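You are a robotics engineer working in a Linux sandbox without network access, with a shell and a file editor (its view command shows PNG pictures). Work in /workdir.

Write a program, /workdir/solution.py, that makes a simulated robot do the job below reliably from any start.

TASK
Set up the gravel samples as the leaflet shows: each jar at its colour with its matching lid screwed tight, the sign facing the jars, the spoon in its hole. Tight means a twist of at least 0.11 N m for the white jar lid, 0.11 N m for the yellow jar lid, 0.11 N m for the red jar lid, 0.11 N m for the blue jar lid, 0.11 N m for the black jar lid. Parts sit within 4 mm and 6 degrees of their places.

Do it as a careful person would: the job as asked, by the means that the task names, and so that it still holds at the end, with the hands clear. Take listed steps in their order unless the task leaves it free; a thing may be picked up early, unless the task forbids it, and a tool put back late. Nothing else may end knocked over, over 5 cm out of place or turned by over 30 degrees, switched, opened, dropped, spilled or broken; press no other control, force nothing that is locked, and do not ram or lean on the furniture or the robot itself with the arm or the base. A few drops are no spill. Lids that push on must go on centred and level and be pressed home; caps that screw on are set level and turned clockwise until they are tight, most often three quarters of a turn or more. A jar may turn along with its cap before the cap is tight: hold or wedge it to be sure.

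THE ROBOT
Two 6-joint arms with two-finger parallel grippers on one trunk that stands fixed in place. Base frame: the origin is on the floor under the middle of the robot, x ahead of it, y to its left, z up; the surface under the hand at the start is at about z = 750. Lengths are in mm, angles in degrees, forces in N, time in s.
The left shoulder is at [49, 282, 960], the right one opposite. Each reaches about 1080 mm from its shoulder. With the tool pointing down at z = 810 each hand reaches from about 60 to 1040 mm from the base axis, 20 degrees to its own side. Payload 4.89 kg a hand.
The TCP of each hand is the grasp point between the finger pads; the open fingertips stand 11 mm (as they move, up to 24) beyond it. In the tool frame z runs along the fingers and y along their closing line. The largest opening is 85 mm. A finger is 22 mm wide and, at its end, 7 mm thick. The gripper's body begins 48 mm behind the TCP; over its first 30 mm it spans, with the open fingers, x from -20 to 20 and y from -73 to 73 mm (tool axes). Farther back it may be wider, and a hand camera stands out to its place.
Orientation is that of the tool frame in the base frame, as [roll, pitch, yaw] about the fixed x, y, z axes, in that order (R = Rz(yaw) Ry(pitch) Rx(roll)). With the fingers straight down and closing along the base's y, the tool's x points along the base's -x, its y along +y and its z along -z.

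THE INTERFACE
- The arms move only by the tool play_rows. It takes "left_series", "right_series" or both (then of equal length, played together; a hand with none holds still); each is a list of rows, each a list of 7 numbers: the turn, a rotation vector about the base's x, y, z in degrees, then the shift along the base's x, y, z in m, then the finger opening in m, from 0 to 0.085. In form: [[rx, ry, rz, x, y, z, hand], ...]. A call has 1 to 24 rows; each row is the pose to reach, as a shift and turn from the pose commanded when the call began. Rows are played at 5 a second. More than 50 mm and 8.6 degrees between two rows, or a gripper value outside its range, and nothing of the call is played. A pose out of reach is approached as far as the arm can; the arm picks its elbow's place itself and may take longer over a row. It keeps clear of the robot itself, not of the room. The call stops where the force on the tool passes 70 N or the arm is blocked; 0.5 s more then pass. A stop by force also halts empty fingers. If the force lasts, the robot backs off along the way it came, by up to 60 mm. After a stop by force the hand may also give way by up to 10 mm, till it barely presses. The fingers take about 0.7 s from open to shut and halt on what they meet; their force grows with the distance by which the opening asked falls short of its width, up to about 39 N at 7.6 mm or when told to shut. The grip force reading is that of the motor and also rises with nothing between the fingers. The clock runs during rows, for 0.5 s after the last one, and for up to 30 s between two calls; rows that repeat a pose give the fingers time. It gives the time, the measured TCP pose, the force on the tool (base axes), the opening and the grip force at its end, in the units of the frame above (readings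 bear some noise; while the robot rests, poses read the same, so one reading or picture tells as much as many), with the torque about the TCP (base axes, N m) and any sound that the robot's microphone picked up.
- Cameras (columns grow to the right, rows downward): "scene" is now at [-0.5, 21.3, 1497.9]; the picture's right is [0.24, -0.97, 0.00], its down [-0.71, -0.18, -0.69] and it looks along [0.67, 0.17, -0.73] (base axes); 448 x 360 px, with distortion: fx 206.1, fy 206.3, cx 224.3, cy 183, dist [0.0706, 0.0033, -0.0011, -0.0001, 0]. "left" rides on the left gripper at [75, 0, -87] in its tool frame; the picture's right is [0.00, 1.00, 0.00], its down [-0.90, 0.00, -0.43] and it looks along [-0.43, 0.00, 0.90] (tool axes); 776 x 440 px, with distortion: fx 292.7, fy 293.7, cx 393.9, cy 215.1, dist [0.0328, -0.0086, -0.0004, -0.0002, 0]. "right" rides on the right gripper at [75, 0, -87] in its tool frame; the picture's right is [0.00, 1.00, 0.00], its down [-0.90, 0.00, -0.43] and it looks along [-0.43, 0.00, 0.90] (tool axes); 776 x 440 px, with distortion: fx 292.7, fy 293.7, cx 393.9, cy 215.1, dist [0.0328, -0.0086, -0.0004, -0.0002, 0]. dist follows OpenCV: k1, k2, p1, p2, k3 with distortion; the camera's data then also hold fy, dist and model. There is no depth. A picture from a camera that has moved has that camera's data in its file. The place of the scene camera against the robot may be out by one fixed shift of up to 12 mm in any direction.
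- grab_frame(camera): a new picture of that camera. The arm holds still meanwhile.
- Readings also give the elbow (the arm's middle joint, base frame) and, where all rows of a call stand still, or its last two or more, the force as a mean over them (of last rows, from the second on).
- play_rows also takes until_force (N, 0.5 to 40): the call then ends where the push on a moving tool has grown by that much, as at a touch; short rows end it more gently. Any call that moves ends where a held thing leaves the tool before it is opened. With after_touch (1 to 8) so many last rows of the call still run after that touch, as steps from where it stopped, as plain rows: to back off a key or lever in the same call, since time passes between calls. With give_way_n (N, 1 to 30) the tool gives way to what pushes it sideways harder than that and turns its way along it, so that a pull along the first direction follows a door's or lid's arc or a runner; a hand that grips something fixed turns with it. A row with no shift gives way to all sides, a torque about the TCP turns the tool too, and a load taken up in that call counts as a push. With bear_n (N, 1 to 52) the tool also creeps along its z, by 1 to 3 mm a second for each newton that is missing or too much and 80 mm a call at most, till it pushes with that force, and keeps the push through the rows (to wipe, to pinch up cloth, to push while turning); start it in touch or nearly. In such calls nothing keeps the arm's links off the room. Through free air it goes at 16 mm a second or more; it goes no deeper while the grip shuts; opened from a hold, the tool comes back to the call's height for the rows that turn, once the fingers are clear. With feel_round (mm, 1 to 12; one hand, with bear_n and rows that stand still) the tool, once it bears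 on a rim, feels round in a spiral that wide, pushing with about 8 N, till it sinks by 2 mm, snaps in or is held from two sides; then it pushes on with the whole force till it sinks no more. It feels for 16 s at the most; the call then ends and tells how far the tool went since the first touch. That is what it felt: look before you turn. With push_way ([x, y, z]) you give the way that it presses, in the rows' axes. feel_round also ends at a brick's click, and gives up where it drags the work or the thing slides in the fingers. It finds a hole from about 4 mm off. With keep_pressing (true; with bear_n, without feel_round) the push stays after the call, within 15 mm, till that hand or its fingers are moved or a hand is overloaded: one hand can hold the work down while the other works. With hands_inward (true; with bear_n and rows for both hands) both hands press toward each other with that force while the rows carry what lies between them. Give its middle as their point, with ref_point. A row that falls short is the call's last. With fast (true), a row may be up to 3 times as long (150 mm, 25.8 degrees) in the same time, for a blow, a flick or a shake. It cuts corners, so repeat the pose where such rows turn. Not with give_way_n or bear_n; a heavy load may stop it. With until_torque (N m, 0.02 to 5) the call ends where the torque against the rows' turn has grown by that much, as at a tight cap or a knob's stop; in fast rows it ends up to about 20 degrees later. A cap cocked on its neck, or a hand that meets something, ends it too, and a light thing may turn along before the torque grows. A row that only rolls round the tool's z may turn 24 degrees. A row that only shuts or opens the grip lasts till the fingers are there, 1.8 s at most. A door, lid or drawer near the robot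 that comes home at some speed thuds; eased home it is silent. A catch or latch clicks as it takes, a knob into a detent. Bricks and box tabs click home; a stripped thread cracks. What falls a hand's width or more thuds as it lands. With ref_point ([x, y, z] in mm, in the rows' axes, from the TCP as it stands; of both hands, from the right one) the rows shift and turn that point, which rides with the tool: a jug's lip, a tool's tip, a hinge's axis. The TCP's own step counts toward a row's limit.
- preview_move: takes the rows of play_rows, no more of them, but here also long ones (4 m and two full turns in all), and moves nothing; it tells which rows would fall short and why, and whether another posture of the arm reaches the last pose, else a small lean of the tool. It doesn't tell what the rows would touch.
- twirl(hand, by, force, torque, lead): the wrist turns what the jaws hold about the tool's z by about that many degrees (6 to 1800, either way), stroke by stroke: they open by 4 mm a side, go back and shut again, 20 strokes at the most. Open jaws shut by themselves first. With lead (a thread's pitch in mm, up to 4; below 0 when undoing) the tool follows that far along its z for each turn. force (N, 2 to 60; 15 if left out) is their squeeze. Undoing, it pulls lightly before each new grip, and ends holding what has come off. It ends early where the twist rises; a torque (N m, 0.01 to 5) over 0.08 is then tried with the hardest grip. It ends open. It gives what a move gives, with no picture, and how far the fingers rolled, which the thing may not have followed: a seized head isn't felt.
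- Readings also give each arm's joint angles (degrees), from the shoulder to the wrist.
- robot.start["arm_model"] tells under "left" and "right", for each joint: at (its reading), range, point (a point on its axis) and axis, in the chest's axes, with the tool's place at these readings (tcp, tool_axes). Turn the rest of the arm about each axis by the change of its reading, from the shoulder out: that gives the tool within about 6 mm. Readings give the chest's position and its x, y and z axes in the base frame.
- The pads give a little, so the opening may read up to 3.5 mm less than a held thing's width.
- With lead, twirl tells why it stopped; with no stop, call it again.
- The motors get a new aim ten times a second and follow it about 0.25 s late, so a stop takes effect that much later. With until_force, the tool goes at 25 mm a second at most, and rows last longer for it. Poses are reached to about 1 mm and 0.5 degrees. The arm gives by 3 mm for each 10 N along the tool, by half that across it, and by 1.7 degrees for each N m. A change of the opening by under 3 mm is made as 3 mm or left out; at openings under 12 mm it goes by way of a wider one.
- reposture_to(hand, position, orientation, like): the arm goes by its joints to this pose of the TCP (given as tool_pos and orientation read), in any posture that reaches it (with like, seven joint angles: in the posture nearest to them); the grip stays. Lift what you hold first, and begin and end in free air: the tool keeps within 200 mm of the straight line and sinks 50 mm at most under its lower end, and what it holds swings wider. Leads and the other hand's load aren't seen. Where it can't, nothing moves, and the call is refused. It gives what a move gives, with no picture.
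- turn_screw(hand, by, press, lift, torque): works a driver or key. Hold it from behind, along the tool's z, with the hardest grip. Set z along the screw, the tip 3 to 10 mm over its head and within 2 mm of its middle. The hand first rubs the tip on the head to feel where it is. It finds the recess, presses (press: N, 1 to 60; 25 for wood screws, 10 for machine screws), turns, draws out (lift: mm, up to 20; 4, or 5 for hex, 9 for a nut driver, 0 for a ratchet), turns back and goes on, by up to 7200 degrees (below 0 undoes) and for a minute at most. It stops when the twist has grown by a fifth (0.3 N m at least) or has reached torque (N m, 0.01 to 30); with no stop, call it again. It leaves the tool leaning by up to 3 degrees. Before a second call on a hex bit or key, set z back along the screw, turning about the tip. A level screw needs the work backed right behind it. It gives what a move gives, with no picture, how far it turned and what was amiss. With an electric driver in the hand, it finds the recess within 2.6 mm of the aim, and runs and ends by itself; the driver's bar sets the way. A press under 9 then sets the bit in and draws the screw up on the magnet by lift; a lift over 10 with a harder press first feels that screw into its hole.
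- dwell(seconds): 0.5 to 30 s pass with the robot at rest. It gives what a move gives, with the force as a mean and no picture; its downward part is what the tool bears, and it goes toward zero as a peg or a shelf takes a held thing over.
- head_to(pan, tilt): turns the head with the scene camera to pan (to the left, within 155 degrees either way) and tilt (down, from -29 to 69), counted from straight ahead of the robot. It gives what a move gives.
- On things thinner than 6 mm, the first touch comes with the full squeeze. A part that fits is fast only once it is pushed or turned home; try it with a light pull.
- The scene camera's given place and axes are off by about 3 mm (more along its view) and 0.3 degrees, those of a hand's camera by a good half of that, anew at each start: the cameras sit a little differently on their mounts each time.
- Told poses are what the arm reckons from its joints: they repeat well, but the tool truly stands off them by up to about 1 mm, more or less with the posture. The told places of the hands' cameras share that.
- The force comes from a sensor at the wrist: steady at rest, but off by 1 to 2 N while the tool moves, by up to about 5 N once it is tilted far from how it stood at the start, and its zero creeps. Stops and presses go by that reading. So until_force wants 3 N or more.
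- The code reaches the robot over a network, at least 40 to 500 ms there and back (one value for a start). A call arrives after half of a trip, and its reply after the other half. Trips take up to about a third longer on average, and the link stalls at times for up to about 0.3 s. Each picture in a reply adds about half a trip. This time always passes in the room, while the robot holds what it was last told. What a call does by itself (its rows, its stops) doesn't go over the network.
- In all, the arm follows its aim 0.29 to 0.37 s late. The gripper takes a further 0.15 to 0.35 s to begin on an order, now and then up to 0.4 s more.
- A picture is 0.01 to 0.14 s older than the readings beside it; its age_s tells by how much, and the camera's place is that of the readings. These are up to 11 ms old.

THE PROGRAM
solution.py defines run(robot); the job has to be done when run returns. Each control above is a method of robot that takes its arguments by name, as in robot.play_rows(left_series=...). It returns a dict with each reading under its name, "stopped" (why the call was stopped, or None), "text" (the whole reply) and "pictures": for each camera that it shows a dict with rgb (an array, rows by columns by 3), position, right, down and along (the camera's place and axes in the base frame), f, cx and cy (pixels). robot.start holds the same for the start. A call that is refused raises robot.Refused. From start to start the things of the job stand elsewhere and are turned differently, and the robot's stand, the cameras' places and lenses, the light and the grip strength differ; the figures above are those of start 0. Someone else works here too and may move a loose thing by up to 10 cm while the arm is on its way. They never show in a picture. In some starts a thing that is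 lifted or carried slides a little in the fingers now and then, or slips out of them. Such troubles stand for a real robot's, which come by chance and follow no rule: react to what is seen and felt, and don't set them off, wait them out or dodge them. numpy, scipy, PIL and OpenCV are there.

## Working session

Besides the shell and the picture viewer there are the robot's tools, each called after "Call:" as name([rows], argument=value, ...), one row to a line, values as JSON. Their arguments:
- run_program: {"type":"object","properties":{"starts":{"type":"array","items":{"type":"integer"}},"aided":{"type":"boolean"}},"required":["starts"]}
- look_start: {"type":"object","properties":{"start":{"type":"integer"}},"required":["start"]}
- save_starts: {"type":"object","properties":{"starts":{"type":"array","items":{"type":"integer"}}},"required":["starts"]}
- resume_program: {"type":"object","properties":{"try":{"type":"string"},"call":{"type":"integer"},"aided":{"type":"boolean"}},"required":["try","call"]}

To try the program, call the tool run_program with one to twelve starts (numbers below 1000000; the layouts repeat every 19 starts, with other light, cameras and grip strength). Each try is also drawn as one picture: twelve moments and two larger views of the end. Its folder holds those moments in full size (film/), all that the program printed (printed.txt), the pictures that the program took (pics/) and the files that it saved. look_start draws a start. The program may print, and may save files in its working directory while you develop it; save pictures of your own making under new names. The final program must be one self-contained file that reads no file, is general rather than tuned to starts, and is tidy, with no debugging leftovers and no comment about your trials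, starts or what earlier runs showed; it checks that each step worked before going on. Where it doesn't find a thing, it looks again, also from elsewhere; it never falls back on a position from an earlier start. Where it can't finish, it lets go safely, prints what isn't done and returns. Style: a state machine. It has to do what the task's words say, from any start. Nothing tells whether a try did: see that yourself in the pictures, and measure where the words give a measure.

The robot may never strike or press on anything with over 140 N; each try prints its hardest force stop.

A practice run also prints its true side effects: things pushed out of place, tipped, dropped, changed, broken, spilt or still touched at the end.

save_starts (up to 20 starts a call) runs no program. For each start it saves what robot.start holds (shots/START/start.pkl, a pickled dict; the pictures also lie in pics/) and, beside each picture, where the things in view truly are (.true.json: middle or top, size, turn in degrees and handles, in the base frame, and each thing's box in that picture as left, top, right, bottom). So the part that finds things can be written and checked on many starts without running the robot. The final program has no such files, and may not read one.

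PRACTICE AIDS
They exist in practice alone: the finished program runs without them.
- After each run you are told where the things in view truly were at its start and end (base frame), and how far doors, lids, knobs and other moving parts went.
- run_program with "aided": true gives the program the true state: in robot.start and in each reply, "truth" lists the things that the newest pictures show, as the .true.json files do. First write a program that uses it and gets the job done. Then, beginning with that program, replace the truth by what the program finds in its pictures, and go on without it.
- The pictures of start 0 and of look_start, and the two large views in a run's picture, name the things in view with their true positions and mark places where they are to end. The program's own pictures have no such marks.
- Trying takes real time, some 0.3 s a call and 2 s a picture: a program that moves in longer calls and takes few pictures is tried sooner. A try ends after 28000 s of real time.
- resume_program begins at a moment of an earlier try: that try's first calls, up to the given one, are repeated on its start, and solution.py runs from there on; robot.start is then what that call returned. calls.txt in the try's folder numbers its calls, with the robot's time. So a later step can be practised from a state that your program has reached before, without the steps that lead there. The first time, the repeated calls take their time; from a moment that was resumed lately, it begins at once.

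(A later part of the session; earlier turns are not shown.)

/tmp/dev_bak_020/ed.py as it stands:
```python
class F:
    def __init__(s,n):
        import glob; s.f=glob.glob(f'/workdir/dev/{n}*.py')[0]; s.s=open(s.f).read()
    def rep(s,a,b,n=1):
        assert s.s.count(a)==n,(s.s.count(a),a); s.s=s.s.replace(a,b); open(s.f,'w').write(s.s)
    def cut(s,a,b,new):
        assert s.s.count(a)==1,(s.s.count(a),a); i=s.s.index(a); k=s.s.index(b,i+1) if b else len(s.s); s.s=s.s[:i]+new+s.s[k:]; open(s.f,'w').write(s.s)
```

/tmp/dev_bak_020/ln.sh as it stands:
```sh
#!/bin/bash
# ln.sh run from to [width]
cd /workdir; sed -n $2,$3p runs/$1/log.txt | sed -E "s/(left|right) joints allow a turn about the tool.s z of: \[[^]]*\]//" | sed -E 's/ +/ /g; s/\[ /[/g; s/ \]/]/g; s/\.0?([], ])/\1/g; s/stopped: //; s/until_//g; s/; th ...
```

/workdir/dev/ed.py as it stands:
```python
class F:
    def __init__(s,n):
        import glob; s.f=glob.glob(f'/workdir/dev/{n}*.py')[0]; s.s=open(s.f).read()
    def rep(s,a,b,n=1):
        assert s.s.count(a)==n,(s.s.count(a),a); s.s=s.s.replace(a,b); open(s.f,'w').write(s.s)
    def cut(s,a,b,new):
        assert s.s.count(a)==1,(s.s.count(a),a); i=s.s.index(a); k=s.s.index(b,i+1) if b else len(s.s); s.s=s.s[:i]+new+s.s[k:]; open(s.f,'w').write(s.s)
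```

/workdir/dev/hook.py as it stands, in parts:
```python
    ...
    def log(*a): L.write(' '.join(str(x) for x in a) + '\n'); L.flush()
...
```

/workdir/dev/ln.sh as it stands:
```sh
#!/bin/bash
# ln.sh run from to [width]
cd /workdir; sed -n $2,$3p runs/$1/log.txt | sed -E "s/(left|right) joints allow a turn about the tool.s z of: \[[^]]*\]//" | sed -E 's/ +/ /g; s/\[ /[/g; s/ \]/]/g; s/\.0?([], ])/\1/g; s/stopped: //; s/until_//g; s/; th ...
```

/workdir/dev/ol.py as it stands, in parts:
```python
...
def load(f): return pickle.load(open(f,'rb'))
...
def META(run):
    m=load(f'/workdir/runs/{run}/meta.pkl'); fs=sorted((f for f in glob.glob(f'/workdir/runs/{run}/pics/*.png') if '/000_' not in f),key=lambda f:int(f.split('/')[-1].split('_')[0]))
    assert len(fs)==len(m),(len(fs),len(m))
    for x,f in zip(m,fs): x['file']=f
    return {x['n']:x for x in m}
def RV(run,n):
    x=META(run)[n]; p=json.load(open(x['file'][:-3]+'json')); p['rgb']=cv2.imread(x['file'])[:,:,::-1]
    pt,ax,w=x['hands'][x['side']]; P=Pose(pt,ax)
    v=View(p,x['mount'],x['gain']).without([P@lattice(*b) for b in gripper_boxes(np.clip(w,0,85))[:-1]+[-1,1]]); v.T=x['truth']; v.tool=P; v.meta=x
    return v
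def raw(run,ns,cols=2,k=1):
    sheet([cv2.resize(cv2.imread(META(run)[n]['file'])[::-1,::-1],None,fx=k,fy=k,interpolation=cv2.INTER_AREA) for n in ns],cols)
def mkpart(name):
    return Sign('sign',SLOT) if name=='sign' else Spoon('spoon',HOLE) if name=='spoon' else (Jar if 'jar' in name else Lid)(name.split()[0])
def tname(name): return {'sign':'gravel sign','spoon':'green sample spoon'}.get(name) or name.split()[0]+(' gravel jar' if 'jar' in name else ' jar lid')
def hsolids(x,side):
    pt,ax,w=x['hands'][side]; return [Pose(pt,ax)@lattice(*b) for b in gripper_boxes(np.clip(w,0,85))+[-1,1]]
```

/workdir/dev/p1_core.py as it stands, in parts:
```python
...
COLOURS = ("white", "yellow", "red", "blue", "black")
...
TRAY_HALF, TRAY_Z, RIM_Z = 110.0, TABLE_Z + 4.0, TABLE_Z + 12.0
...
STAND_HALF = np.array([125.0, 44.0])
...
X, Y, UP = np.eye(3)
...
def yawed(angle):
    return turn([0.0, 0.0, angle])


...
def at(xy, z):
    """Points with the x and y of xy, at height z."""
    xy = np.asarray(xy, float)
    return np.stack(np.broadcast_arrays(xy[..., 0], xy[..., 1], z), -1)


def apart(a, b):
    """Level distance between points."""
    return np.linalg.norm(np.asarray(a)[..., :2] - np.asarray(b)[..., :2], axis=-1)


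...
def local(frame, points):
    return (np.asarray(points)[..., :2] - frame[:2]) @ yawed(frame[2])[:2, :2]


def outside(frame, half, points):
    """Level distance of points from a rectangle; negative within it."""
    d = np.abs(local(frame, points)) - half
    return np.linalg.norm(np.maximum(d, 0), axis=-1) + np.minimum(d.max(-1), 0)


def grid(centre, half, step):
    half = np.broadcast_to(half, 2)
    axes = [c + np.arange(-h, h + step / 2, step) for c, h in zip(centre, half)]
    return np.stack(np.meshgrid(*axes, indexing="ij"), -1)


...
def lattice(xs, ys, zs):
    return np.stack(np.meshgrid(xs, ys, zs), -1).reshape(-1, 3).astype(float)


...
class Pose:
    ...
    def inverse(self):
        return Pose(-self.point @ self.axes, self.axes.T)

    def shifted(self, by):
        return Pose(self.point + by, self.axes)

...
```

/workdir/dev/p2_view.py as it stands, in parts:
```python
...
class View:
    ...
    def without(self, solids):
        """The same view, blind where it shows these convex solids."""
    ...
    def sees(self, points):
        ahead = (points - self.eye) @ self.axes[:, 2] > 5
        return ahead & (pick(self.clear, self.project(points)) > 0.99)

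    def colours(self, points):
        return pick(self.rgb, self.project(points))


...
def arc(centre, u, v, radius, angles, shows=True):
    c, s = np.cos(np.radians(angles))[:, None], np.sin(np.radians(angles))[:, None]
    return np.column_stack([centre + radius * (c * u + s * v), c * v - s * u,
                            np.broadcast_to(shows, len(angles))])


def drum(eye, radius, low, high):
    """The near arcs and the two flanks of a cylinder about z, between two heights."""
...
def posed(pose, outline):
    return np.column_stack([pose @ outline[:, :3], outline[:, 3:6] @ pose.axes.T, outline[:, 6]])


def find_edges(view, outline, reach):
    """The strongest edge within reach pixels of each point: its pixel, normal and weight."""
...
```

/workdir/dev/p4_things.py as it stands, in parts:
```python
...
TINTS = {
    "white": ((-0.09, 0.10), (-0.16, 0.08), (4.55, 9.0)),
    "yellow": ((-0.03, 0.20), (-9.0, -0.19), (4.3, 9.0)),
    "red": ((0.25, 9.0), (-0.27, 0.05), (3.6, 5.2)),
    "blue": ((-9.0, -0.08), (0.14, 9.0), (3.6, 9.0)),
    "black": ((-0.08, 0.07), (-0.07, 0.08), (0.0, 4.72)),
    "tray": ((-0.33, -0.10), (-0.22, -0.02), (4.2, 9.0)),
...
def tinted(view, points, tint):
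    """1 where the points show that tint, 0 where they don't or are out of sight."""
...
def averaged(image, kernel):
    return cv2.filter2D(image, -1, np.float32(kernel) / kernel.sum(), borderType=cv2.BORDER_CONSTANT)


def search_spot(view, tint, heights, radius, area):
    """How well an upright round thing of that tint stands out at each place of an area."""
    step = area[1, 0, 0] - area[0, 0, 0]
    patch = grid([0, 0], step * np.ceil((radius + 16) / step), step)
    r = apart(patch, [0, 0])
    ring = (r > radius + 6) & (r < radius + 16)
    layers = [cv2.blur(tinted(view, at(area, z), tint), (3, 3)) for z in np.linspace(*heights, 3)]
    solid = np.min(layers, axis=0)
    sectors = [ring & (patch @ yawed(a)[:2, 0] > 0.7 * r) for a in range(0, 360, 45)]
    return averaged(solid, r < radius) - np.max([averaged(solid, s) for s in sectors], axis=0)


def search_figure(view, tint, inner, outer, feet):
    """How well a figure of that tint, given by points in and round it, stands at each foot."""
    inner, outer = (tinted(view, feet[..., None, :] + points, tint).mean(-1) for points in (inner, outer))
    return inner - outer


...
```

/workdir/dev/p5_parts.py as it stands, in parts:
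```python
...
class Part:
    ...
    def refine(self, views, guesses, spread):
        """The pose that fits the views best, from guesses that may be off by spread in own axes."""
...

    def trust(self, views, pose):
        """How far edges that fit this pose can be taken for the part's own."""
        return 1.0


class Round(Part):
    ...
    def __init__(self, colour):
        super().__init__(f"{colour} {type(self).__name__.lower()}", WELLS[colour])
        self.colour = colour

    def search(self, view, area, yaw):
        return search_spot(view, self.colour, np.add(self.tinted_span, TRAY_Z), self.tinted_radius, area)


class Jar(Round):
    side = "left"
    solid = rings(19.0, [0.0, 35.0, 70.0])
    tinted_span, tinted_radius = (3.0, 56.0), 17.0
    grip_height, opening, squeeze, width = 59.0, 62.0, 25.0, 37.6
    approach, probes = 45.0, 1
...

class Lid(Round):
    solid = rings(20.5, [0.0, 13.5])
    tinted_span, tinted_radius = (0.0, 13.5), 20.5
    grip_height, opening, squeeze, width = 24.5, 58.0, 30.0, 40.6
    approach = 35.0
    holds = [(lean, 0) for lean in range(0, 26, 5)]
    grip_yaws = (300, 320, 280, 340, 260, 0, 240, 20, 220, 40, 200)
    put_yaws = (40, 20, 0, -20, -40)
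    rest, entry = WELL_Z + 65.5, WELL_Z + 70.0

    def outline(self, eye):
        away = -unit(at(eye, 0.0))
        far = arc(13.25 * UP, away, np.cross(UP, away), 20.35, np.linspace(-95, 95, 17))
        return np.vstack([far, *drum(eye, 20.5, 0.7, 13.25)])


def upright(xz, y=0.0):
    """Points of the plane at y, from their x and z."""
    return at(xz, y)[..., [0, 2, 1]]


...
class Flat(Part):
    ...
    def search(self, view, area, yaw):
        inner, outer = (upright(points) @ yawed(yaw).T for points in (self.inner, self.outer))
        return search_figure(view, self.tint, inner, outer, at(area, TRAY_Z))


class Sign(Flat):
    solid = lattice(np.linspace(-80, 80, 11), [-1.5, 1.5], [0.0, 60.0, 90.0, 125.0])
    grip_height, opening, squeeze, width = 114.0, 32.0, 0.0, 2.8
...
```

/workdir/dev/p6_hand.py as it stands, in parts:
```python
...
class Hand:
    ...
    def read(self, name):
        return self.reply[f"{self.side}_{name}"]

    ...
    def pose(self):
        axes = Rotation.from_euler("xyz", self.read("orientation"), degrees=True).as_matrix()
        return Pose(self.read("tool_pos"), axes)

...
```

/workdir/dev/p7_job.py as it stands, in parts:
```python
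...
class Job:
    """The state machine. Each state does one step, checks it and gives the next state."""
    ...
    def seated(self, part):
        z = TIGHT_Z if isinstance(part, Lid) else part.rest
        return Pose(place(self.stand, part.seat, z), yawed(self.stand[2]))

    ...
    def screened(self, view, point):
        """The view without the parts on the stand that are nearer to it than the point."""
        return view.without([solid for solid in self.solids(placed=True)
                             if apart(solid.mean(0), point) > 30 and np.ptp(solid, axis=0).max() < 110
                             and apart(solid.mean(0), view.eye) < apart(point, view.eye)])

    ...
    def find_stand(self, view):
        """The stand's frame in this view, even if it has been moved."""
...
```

```bash
cd /workdir && dev/ln.sh 020_start24 148 198 175 | grep -v -E 'look|^== (recover|hunt)'; echo; dev/ln.sh 020_start22 21 32 175
```

```text
 85 t209.2 l 17r [-11.3 -12.4 94.7 -84.7 -7.5 143.1 85] > [669.4 252.1 1001.4] [-179.8 15 -174.7] F [-0.3 0.1 -0.7] M [-0.01, -0.05, 0] w 84.8 0.1 
 87 t212.6 l 10r [8.1 13.8 -69.9 76.9 24.5 13.3 85] > [746.2 277 1014] [-180 -0.3 115] F [0.3 -0.4 -0.3] M [0.05, 0.03, 0.02] w 84.8 0 
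== locate red jar call 88 t212.6
 89 t215.8 l 7r [-0.3 -0.1 -5.2 26.5 -71.2 -156 62] > [772.7 205.4 858.6] [179.8 0.2 109.8] F [0.2 0 0.5] M [0.01, 0.04, 0.01] w 62 0.1 
 FIT red jar 37 met 0.77 [769.8 206.9 789] d [-3.1 -0.9 0] [-0 0 -0] err [0.8 -0.1 0] tilt 0
== grasp red jar call 90 t215.8
 91 t220.4 l 2r [0.1 0.3 -0 -2.9 1.5 -0.6 62] > [769.8 207 858.5] [-179.8 0.1 109.8] F [0 -0.2 0.3] M [0.03, 0, 0.01] w 62 0.1 
 92 t222.9 l 10r [0.2 -0.2 -0 0 -0.1 -45.5 62] {force: 5} > [770.1 207.2 829.3] [-179.8 0.1 109.8] F [0.4 0 -0.1] M [0, 0.06, 0.01] w 62 0.1 row 9: TOUCH
!! Trouble the fingers met something on the way down
 93 t225.5 r 8r [-8.8 39.4 -23.6 41.4 -304.5 -5.7 85] > [539.7 -420 1003.3] [-180 0.1 179.9] F [-0.3 0.4 0] M [-0.05, -0.05, -0.01] w 85.1 0.1 
 94 t228.1 l 8r [0 0 0 0 0 88.7 62] > [769.4 207.2 918.2] [-179.8 0.1 109.8] F [0.8 -0.2 -0.2] M [0.02, 0.11, 0] w 62 0 
 95 t230.7 l 8r [-10.8 -11 49.9 -94.1 82.7 82.9 85] > [675.1 290.1 1001.4] [179.7 14.7 159.9] F [-0.3 0.1 -0.2] M [0, -0.04, 0.01] w 84.8 0.1 
 97 t234.1 l 10r [12.6 9.2 -69.5 80.1 -11.1 13.3 85] > [755.4 278.2 1014.3] [179.9 0.1 90] F [-0.3 -0.3 0] M [0.03, -0.03, 0.01] w 84.8 0.1 
== locate red jar call 98 t234.1
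 99 t237.3 l 7r [0.1 0.1 -0.2 14.9 -72.3 -156.3 62] > [770.7 206.1 858.4] [179.9 0.1 90] F [0.6 -0.2 0.1] M [0.04, 0.08, 0.01] w 62 0.1 
 FIT red jar 37 met 0.73 [769.7 206.9 789] d [-3 -0.6 0] [0 -0 -0] err [0.7 -0.1 0] tilt 0
== grasp red jar call 100 t237.3
 101 t242.1 l 2r [0.1 0.1 -0.2 -1 0.8 -0.4 62] > [769.6 207.4 857.6] [179.9 0.1 89.5] F [0.1 0 0.2] M [0.01, 0, 0.02] w 62 0.1 
 102 t244 l 9r [0.1 0.1 0.3 0.1 -0.5 -44.6 62] {force: 5} > [770 207.3 842.3] [179.7 0.2 89.5] F [-1.1 0 2] M [0.06, -0.05, 0.02] w 62 0.1 row 6: TOUCH
!! Trouble the fingers met something on the way down
 103 t245.4 r 2r [0 0.1 0.1 0.3 -0.1 -0.3 85] > [539.8 -420.1 1003.5] [-180 0.1 179.9] F [-0.1 0.3 0] M [-0.04, -0.02, 0.01] w 85.1 0.1 
 104 t247.6 l 6r [0 0 0 0 0 75.7 62] > [769.2 207.4 917.8] [179.9 0.1 89.5] F [0.4 0 -0.4] M [0.01, 0.05, 0] w 62 0 
 105 t252 l 17r [-9.2 -15.5 119.7 -87.6 11 83.3 85] > [682 218.2 1001.4] [-179.5 14.8 -149.8] F [0.4 0 -1] M [0.03, 0.02, 0.03] w 84.8 0.1 
 107 t255.5 l 10r [1.9 15.7 -69.7 59.4 54.4 13.3 85] > [741.5 272.7 1014.4] [179.8 0.1 140.1] F [0.1 -0.5 0] M [0.07, 0, 0.01] w 84.8 0.1 
== locate red jar call 108 t255.5
 109 t258.9 l 8r [-0 0.2 -30.3 31.1 -67 -156.4 62] > [772.7 205.5 858.2] [-179.8 0 110] F [0.4 -0.2 0.5] M [0.03, 0.06, 0.02] w 62 0.1 
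 FIT red jar 37 met 0.77 [769.8 206.7 789] d [-3 -0.8 -0] [0 -0 0] err [0.8 -0.3 -0] tilt 0
== grasp red jar call 110 t258.9
 111 t263.6 l 2r [0.1 -0.2 -0.2 -2.9 1.2 -0.2 62] > [769.8 206.8 858.2] [-179.8 0 109.5] F [0.7 -0.2 0.3] M [0.03, 0.1, 0.02] w 62 0.1 
 112 t266.6 l 10r [0.1 -0.2 0.3 -0 -0.1 -45.2 62] {force: 5} > [770 207 812.7] [179.6 -0.3 110] F [0.1 -0.1 0.2] M [0.03, 0, 0.03] w 62 0 
 113 t268 l 2r [0 0 0 -0.4 -0.6 0 62] > [768.9 206.1 812.7] [179.6 -0.3 110] F [0 0.2 0.4] M [-0.01, 0.01, 0.03] w 62 0.2 
 114 t269.4 l 2r [0 0 0 0.5 0.1 0 62] > [769.8 206.1 812.7] [179.6 -0.3 110] F [-0.3 0 0.3] M [0.04, -0.03, 0.03] w 62 0 
 FIT red jar 1 met 0.87 [769.6 206.9 789] d [-0.2 -0.2 -0] [0 0 -0] err [0.6 -0.1 -0] tilt 0
 116 t272 l 3r [0 0 0 0 0 0 25] > [769.8 206.1 812.7] [179.5 -0.3 110] F [-0.3 -0.4 0.4] M [0.07, -0.07, 0.02] w 38 32.6 
 117 t273.8 l 4r [0 0 0 0 0 25 25] > [769.6 205.9 837.9] [179.6 -0.3 110] F [0.1 0.2 -1.4] M [-0.03, 0.01, 0] w 38 33.2 
== carry red jar call 117 t273.8
 118 t278.2 l 17r [-0.4 0.3 -19.4 -103.1 -244.7 66.8 25] > [666 -38.6 904.2] [-179.9 0.5 90.5] F [0.4 0.2 -0.6] M [-0.03, 0.04, 0.01] w 38 32.9 

 16 look right
 STAND met 0.72 [893 -12.5 111] err [-2 0.5 -0]
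 17 t43.1 r 7r [0.1 0.1 -0.1 0.6 -0 -25.7 80] {force: 5} > [897.7 -10.8 781.1] [-179.9 8.1 -159] F [0.2 0.2 0.1] M [-0.03, 0.03, 0] w 80.3 0 
 18 t45.3 r 3r [0 0 0 0 0 0 45] > [897.7 -10.9 781.2] [-179.9 8.1 -159] F [0.4 0.6 0.2] M [-0.28, -0.14, 0.07] w 55.5 20.8 
 19 t47.2 r 4r [0.1 0.1 -0.1 -0.5 0.1 29.8 45] > [897.3 -10.9 811.6] [-179.9 8.1 -159] F [-0.2 0.2 0.2] M [-0.02, -0.03, -0.02] w 45.1 0 row 4: the held thing left the tool
!! Trouble the right hand was row 4: the held thing left the tool
== recover call 19 t47.2
 20 t49 l 4r [0 0 0 0 0 1 85] > [540.3 419 1004.6] [180 0 -179.6] F [-0.1 0 0.3] M [0.02, -0.03, 0] w 85.1 0.2 
 21 t50.4 l 2r [-0 -0 -0.4 -0.2 1 -1.6 85] > [540.3 420.1 1002.8] [-180 0 179.9] F [-0.3 0.3 0.5] M [-0.04, -0.05, 0.01] w 85.1 0.1 
 22 t53 r 8r [0 0 0 0 0 106.4 45] > [897.7 -10.6 918.1] [-179.9 8.1 -159] F [-0.5 0.2 0.1] M [-0.02, -0.07, -0.02] w 45.1 0 
 23 t56.8 r 14r [-1.4 8 -21 -357.8 -409.4 84.9 85] > [538.9 -419.9 1002.9] [179.8 0.1 -179.9] F [0.4 -0.2 -0.1] M [0.03, 0.05, 0] w 85.1 0 
== survey call 23 t56.8
```

```bash
cd /workdir && python3 -c "
exec(open('dev/ol.py').read())
S=load('runs/020_start24/snaps.pkl')
for n in (84,90,100,110):
    if n in S:
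        s=pickle.loads(S[n]); print(n,s['state'],[(p['name'],p['pose'] and p['pose'][0]) for p in s['parts'][2:5]])
raw('020_start24',[86,88,96,98])
"
```

```text
84 hunt [('red jar', array([754.03, 260.17, 754.  ])), ('yellow jar', array([691.53, 327.67, 754.  ])), ('white jar', array([826.53, 190.17, 754.  ]))]
90 grasp [('red jar', array([769.83, 206.91, 754.  ])), ('yellow jar', array([692.71, 328.34, 754.  ])), ('white jar', array([822.71, 188.34, 754.  ]))]
100 grasp [('red jar', array([769.66, 206.86, 754.  ])), ('yellow jar', array([692.79, 328.39, 754.  ])), ('white jar', None)]
110 grasp [('red jar', array([769.77, 206.71, 754.  ])), ('yellow jar', array([692.59, 330.7 , 754.  ])), ('white jar', array([830.09, 190.7 , 754.  ]))]
```

View /workdir/pics/a.png

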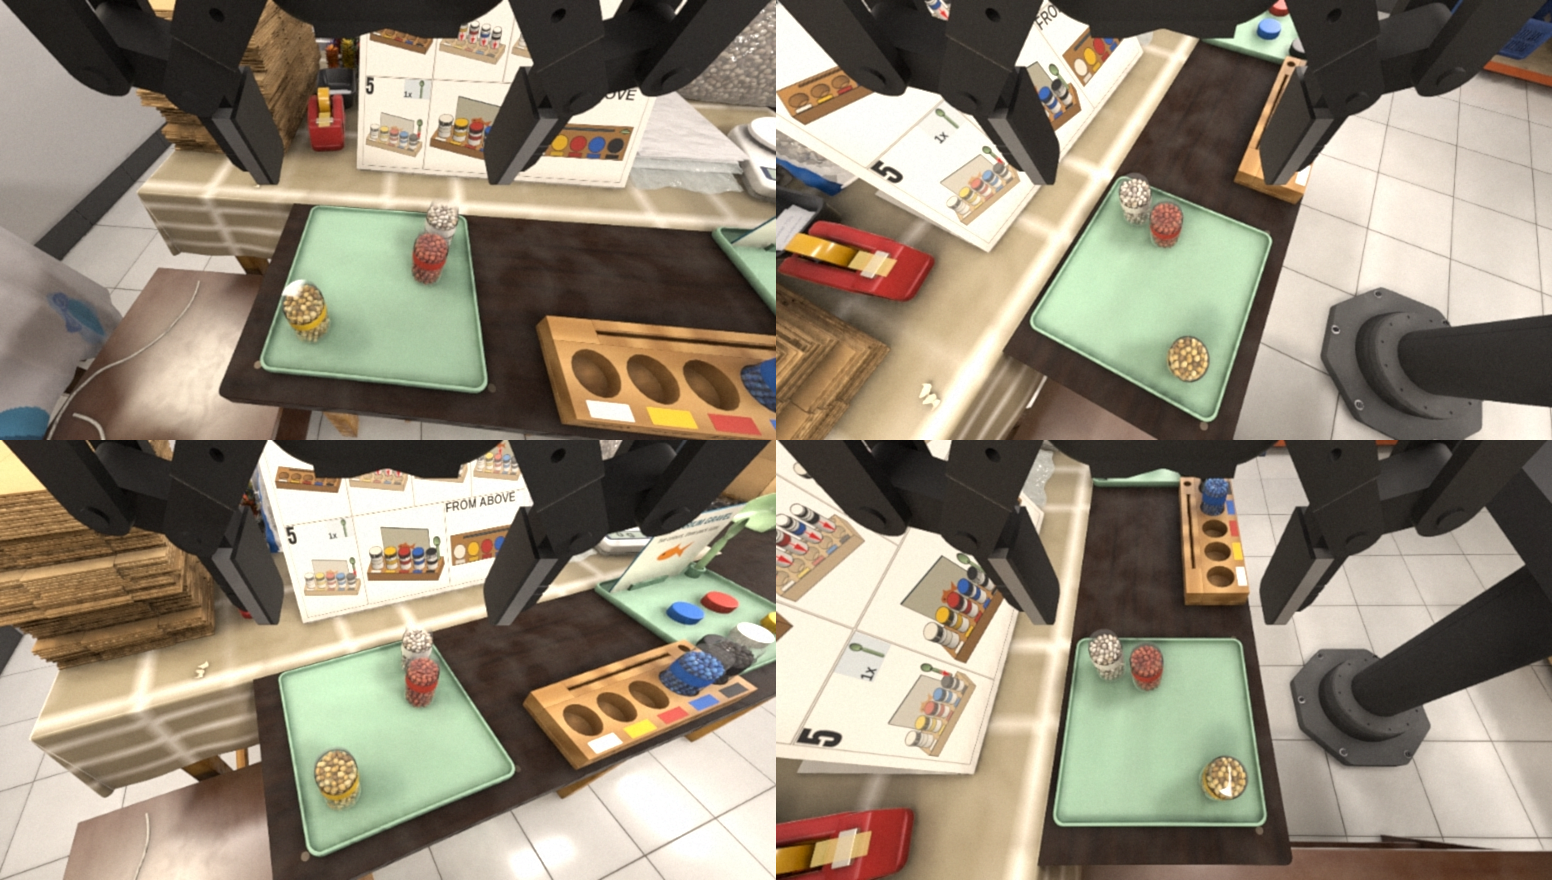

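```bash
cd /workdir && cat > dev/t23.py <<'E'
exec(open('dev/ol.py').read())
import collections,sys
R=collections.defaultdict(list)
def groups(run):
    M=META(run); tr=list(M.values())[-1]['trays']
    for side in ('left','right'):
        ns=[n for n in M if M[n]['state']=='survey' and M[n]['side']==side]
        yield side,ns[:2],tr
        ns=[n for n in M if M[n]['state']=='hunt' and M[n]['side']==side]
        for a,b in list(zip(ns[::2],ns[1::2]))[:3]: yield side,[a,b],tr
if __name__=='__main__':
  for run in [r.split('/')[1] for r in sorted(glob.glob('runs/019*')+glob.glob('runs/020*'))]:
    for side,ns,tr in groups(run):
        vs=[RV(run,n) for n in ns]; x=vs[-1].meta; j=Job.__new__(Job); j.trays=tr; j.stand=x['stand']
        for name in ([c+' jar' for c in COLOURS] if side=='left' else [c+' lid' for c in COLOURS]+['sign','spoon']):
            if name in x['placed']: continue
            p=mkpart(name); t=np.array(x['truth'][tname(name)]['centre']); tray=tr[side]
            area=grid(tray[:2],250.,2.5); score=cv2.blur(np.mean([p.search(v,area,tray[2]) for v in vs],axis=0),(3,3))
            score-=0.25*(outside(tray,TRAY_HALF,area)>-15); score[(outside(j.stand,STAND_HALF,area)<12)|(local(tray,area)[...,1]>135)]=0
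            d=apart(area,t); R[name].append((score[d<15].max(),score[d>30].max(),d.ravel()[score.argmax()]))
  for k,v in R.items():
    v=np.array(v); print(k,'true',np.sort(v[:,0])[[0,1,2,len(v)//2]],'false',np.sort(v[:,1])[[-1,-2,len(v)//2]],'err',np.sort(v[:,2])[[-1,-2,len(v)//2]])
E
python3 dev/t23.py
```

```text
white jar true [0.01 0.14 0.16 0.36] false [0.1  0.09 0.02] err [25.87 14.88  8.48]
yellow jar true [0.47 0.53 0.53 0.76] false [0.06 0.02 0.  ] err [5.71 5.22 1.72]
red jar true [0.43 0.47 0.51 0.61] false [0. 0. 0.] err [4.36 4.07 2.69]
blue jar true [0.72 0.72 0.75 0.8 ] false [0. 0. 0.] err [4.52 4.36 2.79]
black jar true [0.26 0.27 0.29 0.52] false [0.01 0.   0.  ] err [9.25 8.95 3.97]
white lid true [0.81 0.82 0.83 0.88] false [0.17 0.15 0.06] err [5.51 4.3  2.48]
yellow lid true [0.48 0.49 0.51 0.88] false [0.17 0.05 0.  ] err [5.24 4.71 2.06]
red lid true [0.8  0.81 0.82 0.84] false [0.08 0.07 0.  ] err [5.3  5.11 2.73]
blue lid true [0.84 0.84 0.85 0.87] false [0. 0. 0.] err [5.11 4.43 2.37]
black lid true [0.47 0.59 0.6  0.68] false [0.01 0.01 0.  ] err [4.96 4.8  2.43]
sign true [0.   0.   0.   0.42] false [0.13 0.12 0.09] err [154.6  154.6    3.46]
spoon true [0.6  0.61 0.62 0.84] false [0.31 0.3  0.18] err [7.36 7.04 2.81]
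```

```bash
cd /workdir && cat > dev/t24.py <<'E'
__name__='x'
exec(open('dev/t23.py').read())
ims=[]
for run in [r.split('/')[1] for r in sorted(glob.glob('runs/019*')+glob.glob('runs/020*'))]:
    side,ns,tr=next(groups(run)); v=RV(run,ns[1]); out=[]
    for c in ('white','black'):
        t=np.array(v.T[c+' gravel jar']['centre']); pts=t+lattice(np.arange(-9,10,2),np.arange(-9,10,2),np.arange(-20,16,4))
        r,g,b=np.log(v.colours(pts)+10).T; out+= [np.percentile(x,[10,50,90]) for x in (r-g,b-g,g)]
    print(run[9:],*out)
E
python3 dev/t24.py
```

```text
10 [-0.01  0.02  0.04] [-0.05 -0.03 -0.02] [4.82 5.06 5.25] [-0.04 -0.01 -0.  ] [0.02 0.03 0.04] [3.98 4.42 4.54]
11 [-0.03  0.    0.02] [-0.05 -0.03 -0.01] [4.91 5.11 5.25] [-0.05 -0.03 -0.02] [0.01 0.03 0.04] [4.12 4.49 4.57]
12 [-0.01  0.02  0.05] [-0.07 -0.05 -0.03] [4.77 5.05 5.23] [-0.03 -0.01  0.01] [-0.02  0.01  0.03] [4.08 4.45 4.58]
13 [0.   0.03 0.06] [-0.08 -0.05 -0.03] [4.57 4.87 5.11] [-0.02  0.    0.01] [-0.01  0.01  0.02] [3.93 4.29 4.42]
5 [-0.01  0.02  0.04] [-0.07 -0.05 -0.03] [4.83 5.07 5.22] [-0.04 -0.01 -0.  ] [-0.01  0.01  0.02] [4.02 4.44 4.53]
7 [-0.    0.01  0.03] [-0.06 -0.04 -0.02] [4.77 5.   5.17] [-0.04 -0.02 -0.  ] [0.01 0.02 0.04] [3.88 4.32 4.43]
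8 [-0.01  0.02  0.04] [-0.08 -0.06 -0.04] [4.8  5.11 5.29] [-0.06 -0.02  0.  ] [-0.01  0.01  0.03] [3.93 4.39 4.56]
9 [-0.02  0.01  0.03] [-0.05 -0.03 -0.02] [4.9  5.14 5.31] [-0.04 -0.02 -0.01] [0.01 0.02 0.03] [3.99 4.45 4.6 ]
14 [-0.02  0.02  0.05] [-0.09 -0.06 -0.03] [4.77 5.05 5.23] [-0.04 -0.    0.01] [-0.03  0.    0.02] [3.86 4.32 4.53]
15 [-0.01  0.01  0.03] [-0.06 -0.04 -0.02] [4.91 5.11 5.27] [-0.05 -0.02 -0.01] [0.   0.02 0.03] [4.03 4.46 4.6 ]
16 [-0.02  0.01  0.04] [-0.08 -0.04 -0.01] [4.76 5.02 5.19] [-0.04 -0.01  0.  ] [0.01 0.03 0.04] [3.99 4.44 4.54]
17 [-0.02  0.01  0.02] [-0.07 -0.04 -0.02] [4.84 5.12 5.32] [-0.05 -0.03 -0.02] [0.01 0.02 0.03] [4.09 4.47 4.6 ]
18 [-0.    0.02  0.04] [-0.07 -0.04 -0.03] [4.8  5.11 5.27] [-0.04 -0.01  0.01] [-0.01  0.01  0.03] [3.98 4.43 4.54]
19 [-0.01  0.02  0.03] [-0.06 -0.04 -0.02] [4.76 5.05 5.24] [-0.05 -0.02 -0.01] [-0.01  0.01  0.03] [3.93 4.37 4.53]
20 [-0.01  0.02  0.04] [-0.08 -0.05 -0.04] [4.78 5.09 5.29] [-0.04 -0.01 -0.01] [-0.01  0.01  0.02] [3.98 4.44 4.58]
21 [-0.02  0.01  0.04] [-0.05 -0.03 -0.01] [4.83 5.05 5.22] [-0.03 -0.02 -0.  ] [0.01 0.02 0.03] [3.98 4.39 4.49]
22 [-0.03  0.01  0.03] [-0.08 -0.04 -0.02] [4.69 5.02 5.22] [-0.06 -0.03 -0.01] [0.   0.02 0.05] [3.93 4.35 4.49]
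23 [-0.02  0.01  0.04] [-0.07 -0.03 -0.  ] [4.78 5.07 5.28] [-0.05 -0.01  0.01] [-0.01  0.02  0.04] [3.93 4.34 4.54]
24 [0.02 0.05 0.08] [-0.08 -0.06 -0.04] [4.62 4.86 5.  ] [0.   0.02 0.04] [-0.02 -0.    0.01] [3.81 4.23 4.34]
25 [-0.01  0.02  0.06] [-0.07 -0.04 -0.02] [4.76 5.06 5.27] [-0.03 -0.01  0.01] [-0.01  0.01  0.03] [4.01 4.36 4.58]
```

```bash
cd /workdir && cat > dev/t25.py <<'E'
__name__='x'
exec(open('dev/t23.py').read())
def variants(view,tint,heights,radius,area):
    step=2.5; patch=grid([0,0],step*np.ceil((radius+26)/step),step); r=apart(patch,[0,0]); out=[]
    for lo in (-0.16,-0.12):
        TINTS['white']=((-0.09,0.11),(lo,0.06),(4.55,9))
        solid=np.min([cv2.blur(tinted(view,at(area,z),tint),(3,3)) for z in np.linspace(*heights,3)],axis=0); core=averaged(solid,r<radius)
        for a,b in ((6,16),(14,24)):
            ring=(r>radius+a)&(r<radius+b); S=np.array([averaged(solid,ring&(patch@yawed(a)[:2,0]>0.7*r)) for a in range(0,360,45)])
            out+=[core-S.max(0),core-.5*S.max(0)-.7*S.mean(0)]
    return np.array(out)
for run in [r.split('/')[1] for r in sorted(glob.glob('runs/019*')+glob.glob('runs/020*'))]:
    for side,ns,tr in groups(run):
        if side=='right': continue
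        vs=[RV(run,n) for n in ns]; x=vs[-1].meta
        for name in ('white jar','black jar'):
            if name in x['placed']: continue
            p=mkpart(name); t=np.array(x['truth'][tname(name)]['centre']); tray=tr[side]; area=grid(tray[:2],250.,2.5); d=apart(area,t)
            for k,s in enumerate(np.mean([variants(v,p.colour,np.add(p.tinted_span,TRAY_Z),p.tinted_radius,area) for v in vs],axis=0)):
                score=cv2.blur(s,(3,3))-0.25*(outside(tray,TRAY_HALF,area)>-15); score[(outside(x['stand'],STAND_HALF,area)<12)|(local(tray,area)[...,1]>135)]=0
                R[name,k].append((score[d<15].max(),score[d>30].max(),d.ravel()[score.argmax()]))
for k,v in R.items():
    v=np.array(v); print(k,'true',np.sort(v[:,0])[[0,1,2,len(v)//2]],'false',np.sort(v[:,1])[[-1,-2,len(v)//2]],'err',np.sort(v[:,2])[[-1,-2,len(v)//2]])
E
python3 dev/t25.py
```

```text
('white jar', 0) true [0.01 0.14 0.16 0.38] false [0.1  0.09 0.02] err [25.87 14.88  8.52]
('white jar', 1) true [0.18 0.28 0.33 0.5 ] false [0.17 0.16 0.07] err [11.66 11.24  6.29]
('white jar', 2) true [0.13 0.27 0.3  0.49] false [0.25 0.22 0.08] err [21.81 13.19  5.51]
('white jar', 3) true [0.27 0.44 0.47 0.61] false [0.33 0.31 0.16] err [21.21 15.43  5.73]
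('white jar', 4) true [0.19 0.2  0.21 0.38] false [0.14 0.1  0.02] err [18.06 15.03  8.54]
('white jar', 5) true [0.26 0.27 0.29 0.5 ] false [0.19 0.16 0.06] err [16.61 13.15  7.98]
('white jar', 6) true [0.26 0.32 0.34 0.48] false [0.25 0.24 0.1 ] err [18.78 18.68  7.15]
('white jar', 7) true [0.32 0.38 0.39 0.58] false [0.31 0.3  0.15] err [18.78 15.56  6.78]
('black jar', 0) true [0.26 0.27 0.29 0.52] false [0.01 0.   0.  ] err [9.25 8.95 3.97]
('black jar', 1) true [0.26 0.27 0.29 0.52] false [0.01 0.   0.  ] err [9.25 8.95 3.97]
('black jar', 2) true [0.26 0.27 0.29 0.52] false [0.01 0.   0.  ] err [9.25 8.66 3.97]
('black jar', 3) true [0.26 0.27 0.29 0.52] false [0.03 0.01 0.  ] err [9.25 8.66 3.97]
('black jar', 4) true [0.26 0.27 0.29 0.52] false [0.01 0.   0.  ] err [9.25 8.95 3.97]
('black jar', 5) true [0.26 0.27 0.29 0.52] false [0.01 0.   0.  ] err [9.25 8.95 3.97]
('black jar', 6) true [0.26 0.27 0.29 0.52] false [0.01 0.   0.  ] err [9.25 8.66 3.97]
('black jar', 7) true [0.26 0.27 0.29 0.52] false [0.03 0.01 0.  ] err [9.25 8.66 3.97]
```

```bash
cd /workdir && cat > /tmp/e.py <<'E'
exec(open('/workdir/dev/ed.py').read())
f=F('p4')
f.rep('''"white": ((-0.09, 0.10), (-0.16, 0.08), (4.55, 9.0)),''','''"white": ((-0.09, 0.11), (-0.135, 0.08), (4.55, 9.0)),''')
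f.rep('''"black": ((-0.08, 0.07), (-0.07, 0.08), (0.0, 4.72)),''','''"black": ((-0.10, 0.07), (-0.07, 0.09), (0.0, 4.76)),''')
f.cut('''    ring = (r > radius + 6)''','''

def search_figure''','''    ring = (r > radius + 10) & (r < radius + 20)
    layers = [cv2.blur(tinted(view, at(area, z), tint), (3, 3)) for z in np.linspace(*heights, 3)]
    solid = np.min(layers, axis=0)
    around = [averaged(solid, ring & (patch @ yawed(a)[:2, 0] > 0.7 * r)) for a in range(0, 360, 45)]
    return averaged(solid, r < radius) - 0.5 * np.max(around, axis=0) - 0.7 * np.mean(around, axis=0)
''')
f.rep('(radius + 16) / step','(radius + 20) / step')
f=F('p5')
f.cut('''    def trust(self, views, pose):
        """The band''','''

class Lid''','''    def plain(self, eye):
        return drum(eye, 19.2, 43.0, 44.6)[0]
''')
f.rep('''self.tinted_radius, area)
''','''self.tinted_radius, area)

    def trust(self, views, pose):
        """A jar's band and a lid's top are plain, where gravel is full of edges."""
        found = [find_edges(view, posed(pose, self.plain(pose.inverse() @ view.eye)), 1) for view in views]
        rough, seen = np.sum([[weight.sum(), seen.sum()] for _, _, weight, seen in found], axis=0)
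        return min(1.2 * (1 - rough / max(seen, 1)), 1.0)
''')
f.rep('''*drum(eye, 20.5, 0.7, 13.25)])
''','''*drum(eye, 20.5, 0.7, 13.25)])

    def plain(self, eye):
        return np.vstack([arc(13.5 * UP, X, Y, radius, np.arange(0, 360, 30)) for radius in (5.0, 10.0)])
''')
E
python3 /tmp/e.py; python3 dev/t23.py | head -10; cat > dev/t26.py <<'E'
exec(open('dev/ol.py').read())
import collections
R=collections.defaultdict(list)
for run in [r.split('/')[1] for r in sorted(glob.glob('runs/019*')+glob.glob('runs/020*'))]:
    M=META(run)
    for n,x in M.items():
        if x['state']!='check': continue
        oth='left' if x['side']=='right' else 'right'; v=RV(run,n).without(hsolids(x,oth))
        j=Job.__new__(Job); j.parts=[mkpart(k) for k in x['placed']]; j.stand=x['stand']
        for q in j.parts: q.placed=True
        j.stand=j.find_stand(v)
        order=[c+' jar' for c in COLOURS[::-1]]+[c+' lid' for c in COLOURS]+['sign','spoon']; i=order.index(x['part'])
        for name,tag in zip(order[i:i+2],('there','absent')):
            p=mkpart(name); j.part=p; home=j.seated(p)
            if tag=='absent' and name in x['placed']: continue
            po,met=p.refine([j.screened(v,home.point)],[home,home.shifted(5*UP)],p.seated_spread); R[name.split()[-1],tag].append(met)
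for k,v in R.items(): print(k,np.sort(v)[[0,1,2,3,len(v)//2,-4,-3,-2,-1]])
E
python3 dev/t26.py
```

```text
white jar true [0.24 0.39 0.45 0.59] false [0.25 0.21 0.11] err [13.21 13.19  7.18]
yellow jar true [0.47 0.53 0.54 0.76] false [0.13 0.09 0.  ] err [5.71 5.22 1.91]
red jar true [0.43 0.47 0.51 0.61] false [0. 0. 0.] err [4.36 4.07 2.69]
blue jar true [0.72 0.72 0.75 0.8 ] false [0. 0. 0.] err [4.52 4.36 2.79]
black jar true [0.3  0.34 0.35 0.58] false [0.01 0.01 0.  ] err [8.66 7.71 3.77]
white lid true [0.81 0.82 0.83 0.88] false [0.2  0.19 0.1 ] err [5.51 4.3  2.48]
yellow lid true [0.49 0.51 0.52 0.89] false [0.17 0.05 0.  ] err [5.24 4.71 2.76]
red lid true [0.8  0.82 0.83 0.84] false [0.13 0.13 0.  ] err [5.3  5.11 2.73]
blue lid true [0.85 0.85 0.85 0.87] false [0. 0. 0.] err [5.11 4.43 2.37]
black lid true [0.47 0.61 0.62 0.7 ] false [0.04 0.03 0.  ] err [4.96 4.8  2.33]
('jar', 'there') [0.   0.18 0.24 0.24 0.71 0.88 0.91 0.91 0.92]
('jar', 'absent') [0.05 0.05 0.1  0.12 0.3  0.45 0.45 0.48 0.5 ]
('lid', 'absent') [0.13 0.14 0.15 0.15 0.26 0.44 0.45 0.47 0.47]
('lid', 'there') [0.77 0.78 0.8  0.86 0.96 1.   1.   1.   1.  ]
('sign', 'absent') [0.25 0.26 0.28 0.28 0.47 0.52 0.53 0.54 0.55]
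('sign', 'there') [0.   0.44 0.45 0.47 0.82 0.91 0.92 0.93 0.95]
('spoon', 'absent') [0.24 0.29 0.29 0.32 0.38 0.52 0.52 0.52 0.57]
('spoon', 'there') [0.76 0.76 0.81 0.81 0.95 1.   1.   1.   1.  ]
```

```bash
cd /workdir && cat > /tmp/e.py <<'E'
exec(open('/workdir/dev/ed.py').read())
f=F('p5')
f.rep('''    def trust(self, views, pose):
        """How far''','''    def shows(self, views, pose):
        """The share of its coloured patch that has the right tint, were it in that pose."""
        patches = [pose @ self.patch(pose.inverse() @ view.eye)[:, :3] for view in views]
        right, seen = np.sum([[tinted(view, patch, self.tint).sum(), view.sees(patch).sum()]
                              for view, patch in zip(views, patches)], axis=0)
        return right / max(seen, 1)

    def trust(self, views, pose):
        """How far''')
f.s=f.s.replace('self.plain(','self.patch(').replace('def plain(','def patch(')
f.rep('''        self.colour = colour
''','''        self.colour = self.tint = colour
''')
f.rep('search_spot(view, self.colour,','search_spot(view, self.tint,')
f.rep('''        return search_figure(view, self.tint, inner, outer, at(area, TRAY_Z))
''','''        return search_figure(view, self.tint, inner, outer, at(area, TRAY_Z))

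    def patch(self, eye):
        return upright(self.inner)
''')
E
python3 /tmp/e.py; sed -i 's/R\[name.split()\[-1\],tag\].append(met)/R[name.split()[-1],tag].append(p.shows([j.screened(v,home.point)],po)); tag=="there" and (met<.4 or R[name.split()[-1],tag][-1]<.4) and print(run,n,name,met,R[name.split()[-1],tag][-1])/' dev/t26.py; python3 dev/t26.py
```

```text
019_start10 134 yellow jar 0.5192307692307692 0.0
019_start11 103 red jar 0.0 0.0
019_start11 124 yellow jar 0.24 1.0
019_start11 126 yellow jar 0.7352941176470589 0.15384615384615385
019_start11 150 white jar 0.2828571428571429 0.75
019_start12 125 yellow jar 0.4622087124785686 0.0
019_start13 135 yellow jar 0.6679452749399039 0.0
019_start5 114 yellow jar 0.4886877828054298 0.0
019_start7 127 yellow jar 0.7307692307692307 0.0
019_start8 117 yellow jar 0.6862876254180602 0.0
019_start9 117 yellow jar 0.84 0.0
020_start14 113 yellow jar 0.6942307692307692 0.0
020_start15 112 yellow jar 0.7744576004835275 0.0
020_start15 305 sign 0.0 0.0
020_start16 102 red jar 0.6580697452320772 0.3076923076923077
020_start16 121 yellow jar 0.5727535787211285 0.0
020_start17 117 yellow jar 0.6108597285067874 0.0
020_start18 113 yellow jar 0.7352941176470589 0.0
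020_start18 305 sign 0.8571428571428571 0.125
020_start19 117 yellow jar 0.7132867132867133 0.0
020_start20 116 yellow jar 0.5683680227978737 0.0
020_start21 115 yellow jar 0.6153846153846152 0.0
020_start21 131 white jar 0.3647209387559157 0.8461538461538461
020_start22 147 yellow jar 0.8050315013298621 0.0
020_start22 380 sign 0.46511627906976744 0.3333333333333333
020_start22 390 sign 0.5 0.2222222222222222
020_start22 410 sign 0.4523809523809524 0.2222222222222222
020_start23 124 yellow jar 0.6211538461538462 0.0
020_start24 143 yellow jar 0.6108597285067874 0.0
020_start25 106 yellow jar 0.24 1.0
020_start25 108 yellow jar 0.6470588235294118 0.0
020_start25 128 white jar 0.18 1.0
('jar', 'there') [0.   0.   0.   0.   0.62 0.9  1.   1.   1.  ]
('jar', 'absent') [0.   0.   0.   0.   0.   0.14 0.15 0.15 0.23]
('lid', 'absent') [0.   0.   0.   0.   0.12 0.88 1.   1.   1.  ]
('lid', 'there') [1. 1. 1. 1. 1. 1. 1. 1. 1.]
('sign', 'absent') [0. 0. 0. 0. 0. 0. 0. 0. 0.]
('sign', 'there') [0.   0.12 0.22 0.22 0.71 1.   1.   1.   1.  ]
('spoon', 'absent') [0. 0. 0. 0. 0. 0. 0. 0. 0.]
('spoon', 'there') [1. 1. 1. 1. 1. 1. 1. 1. 1.]
```

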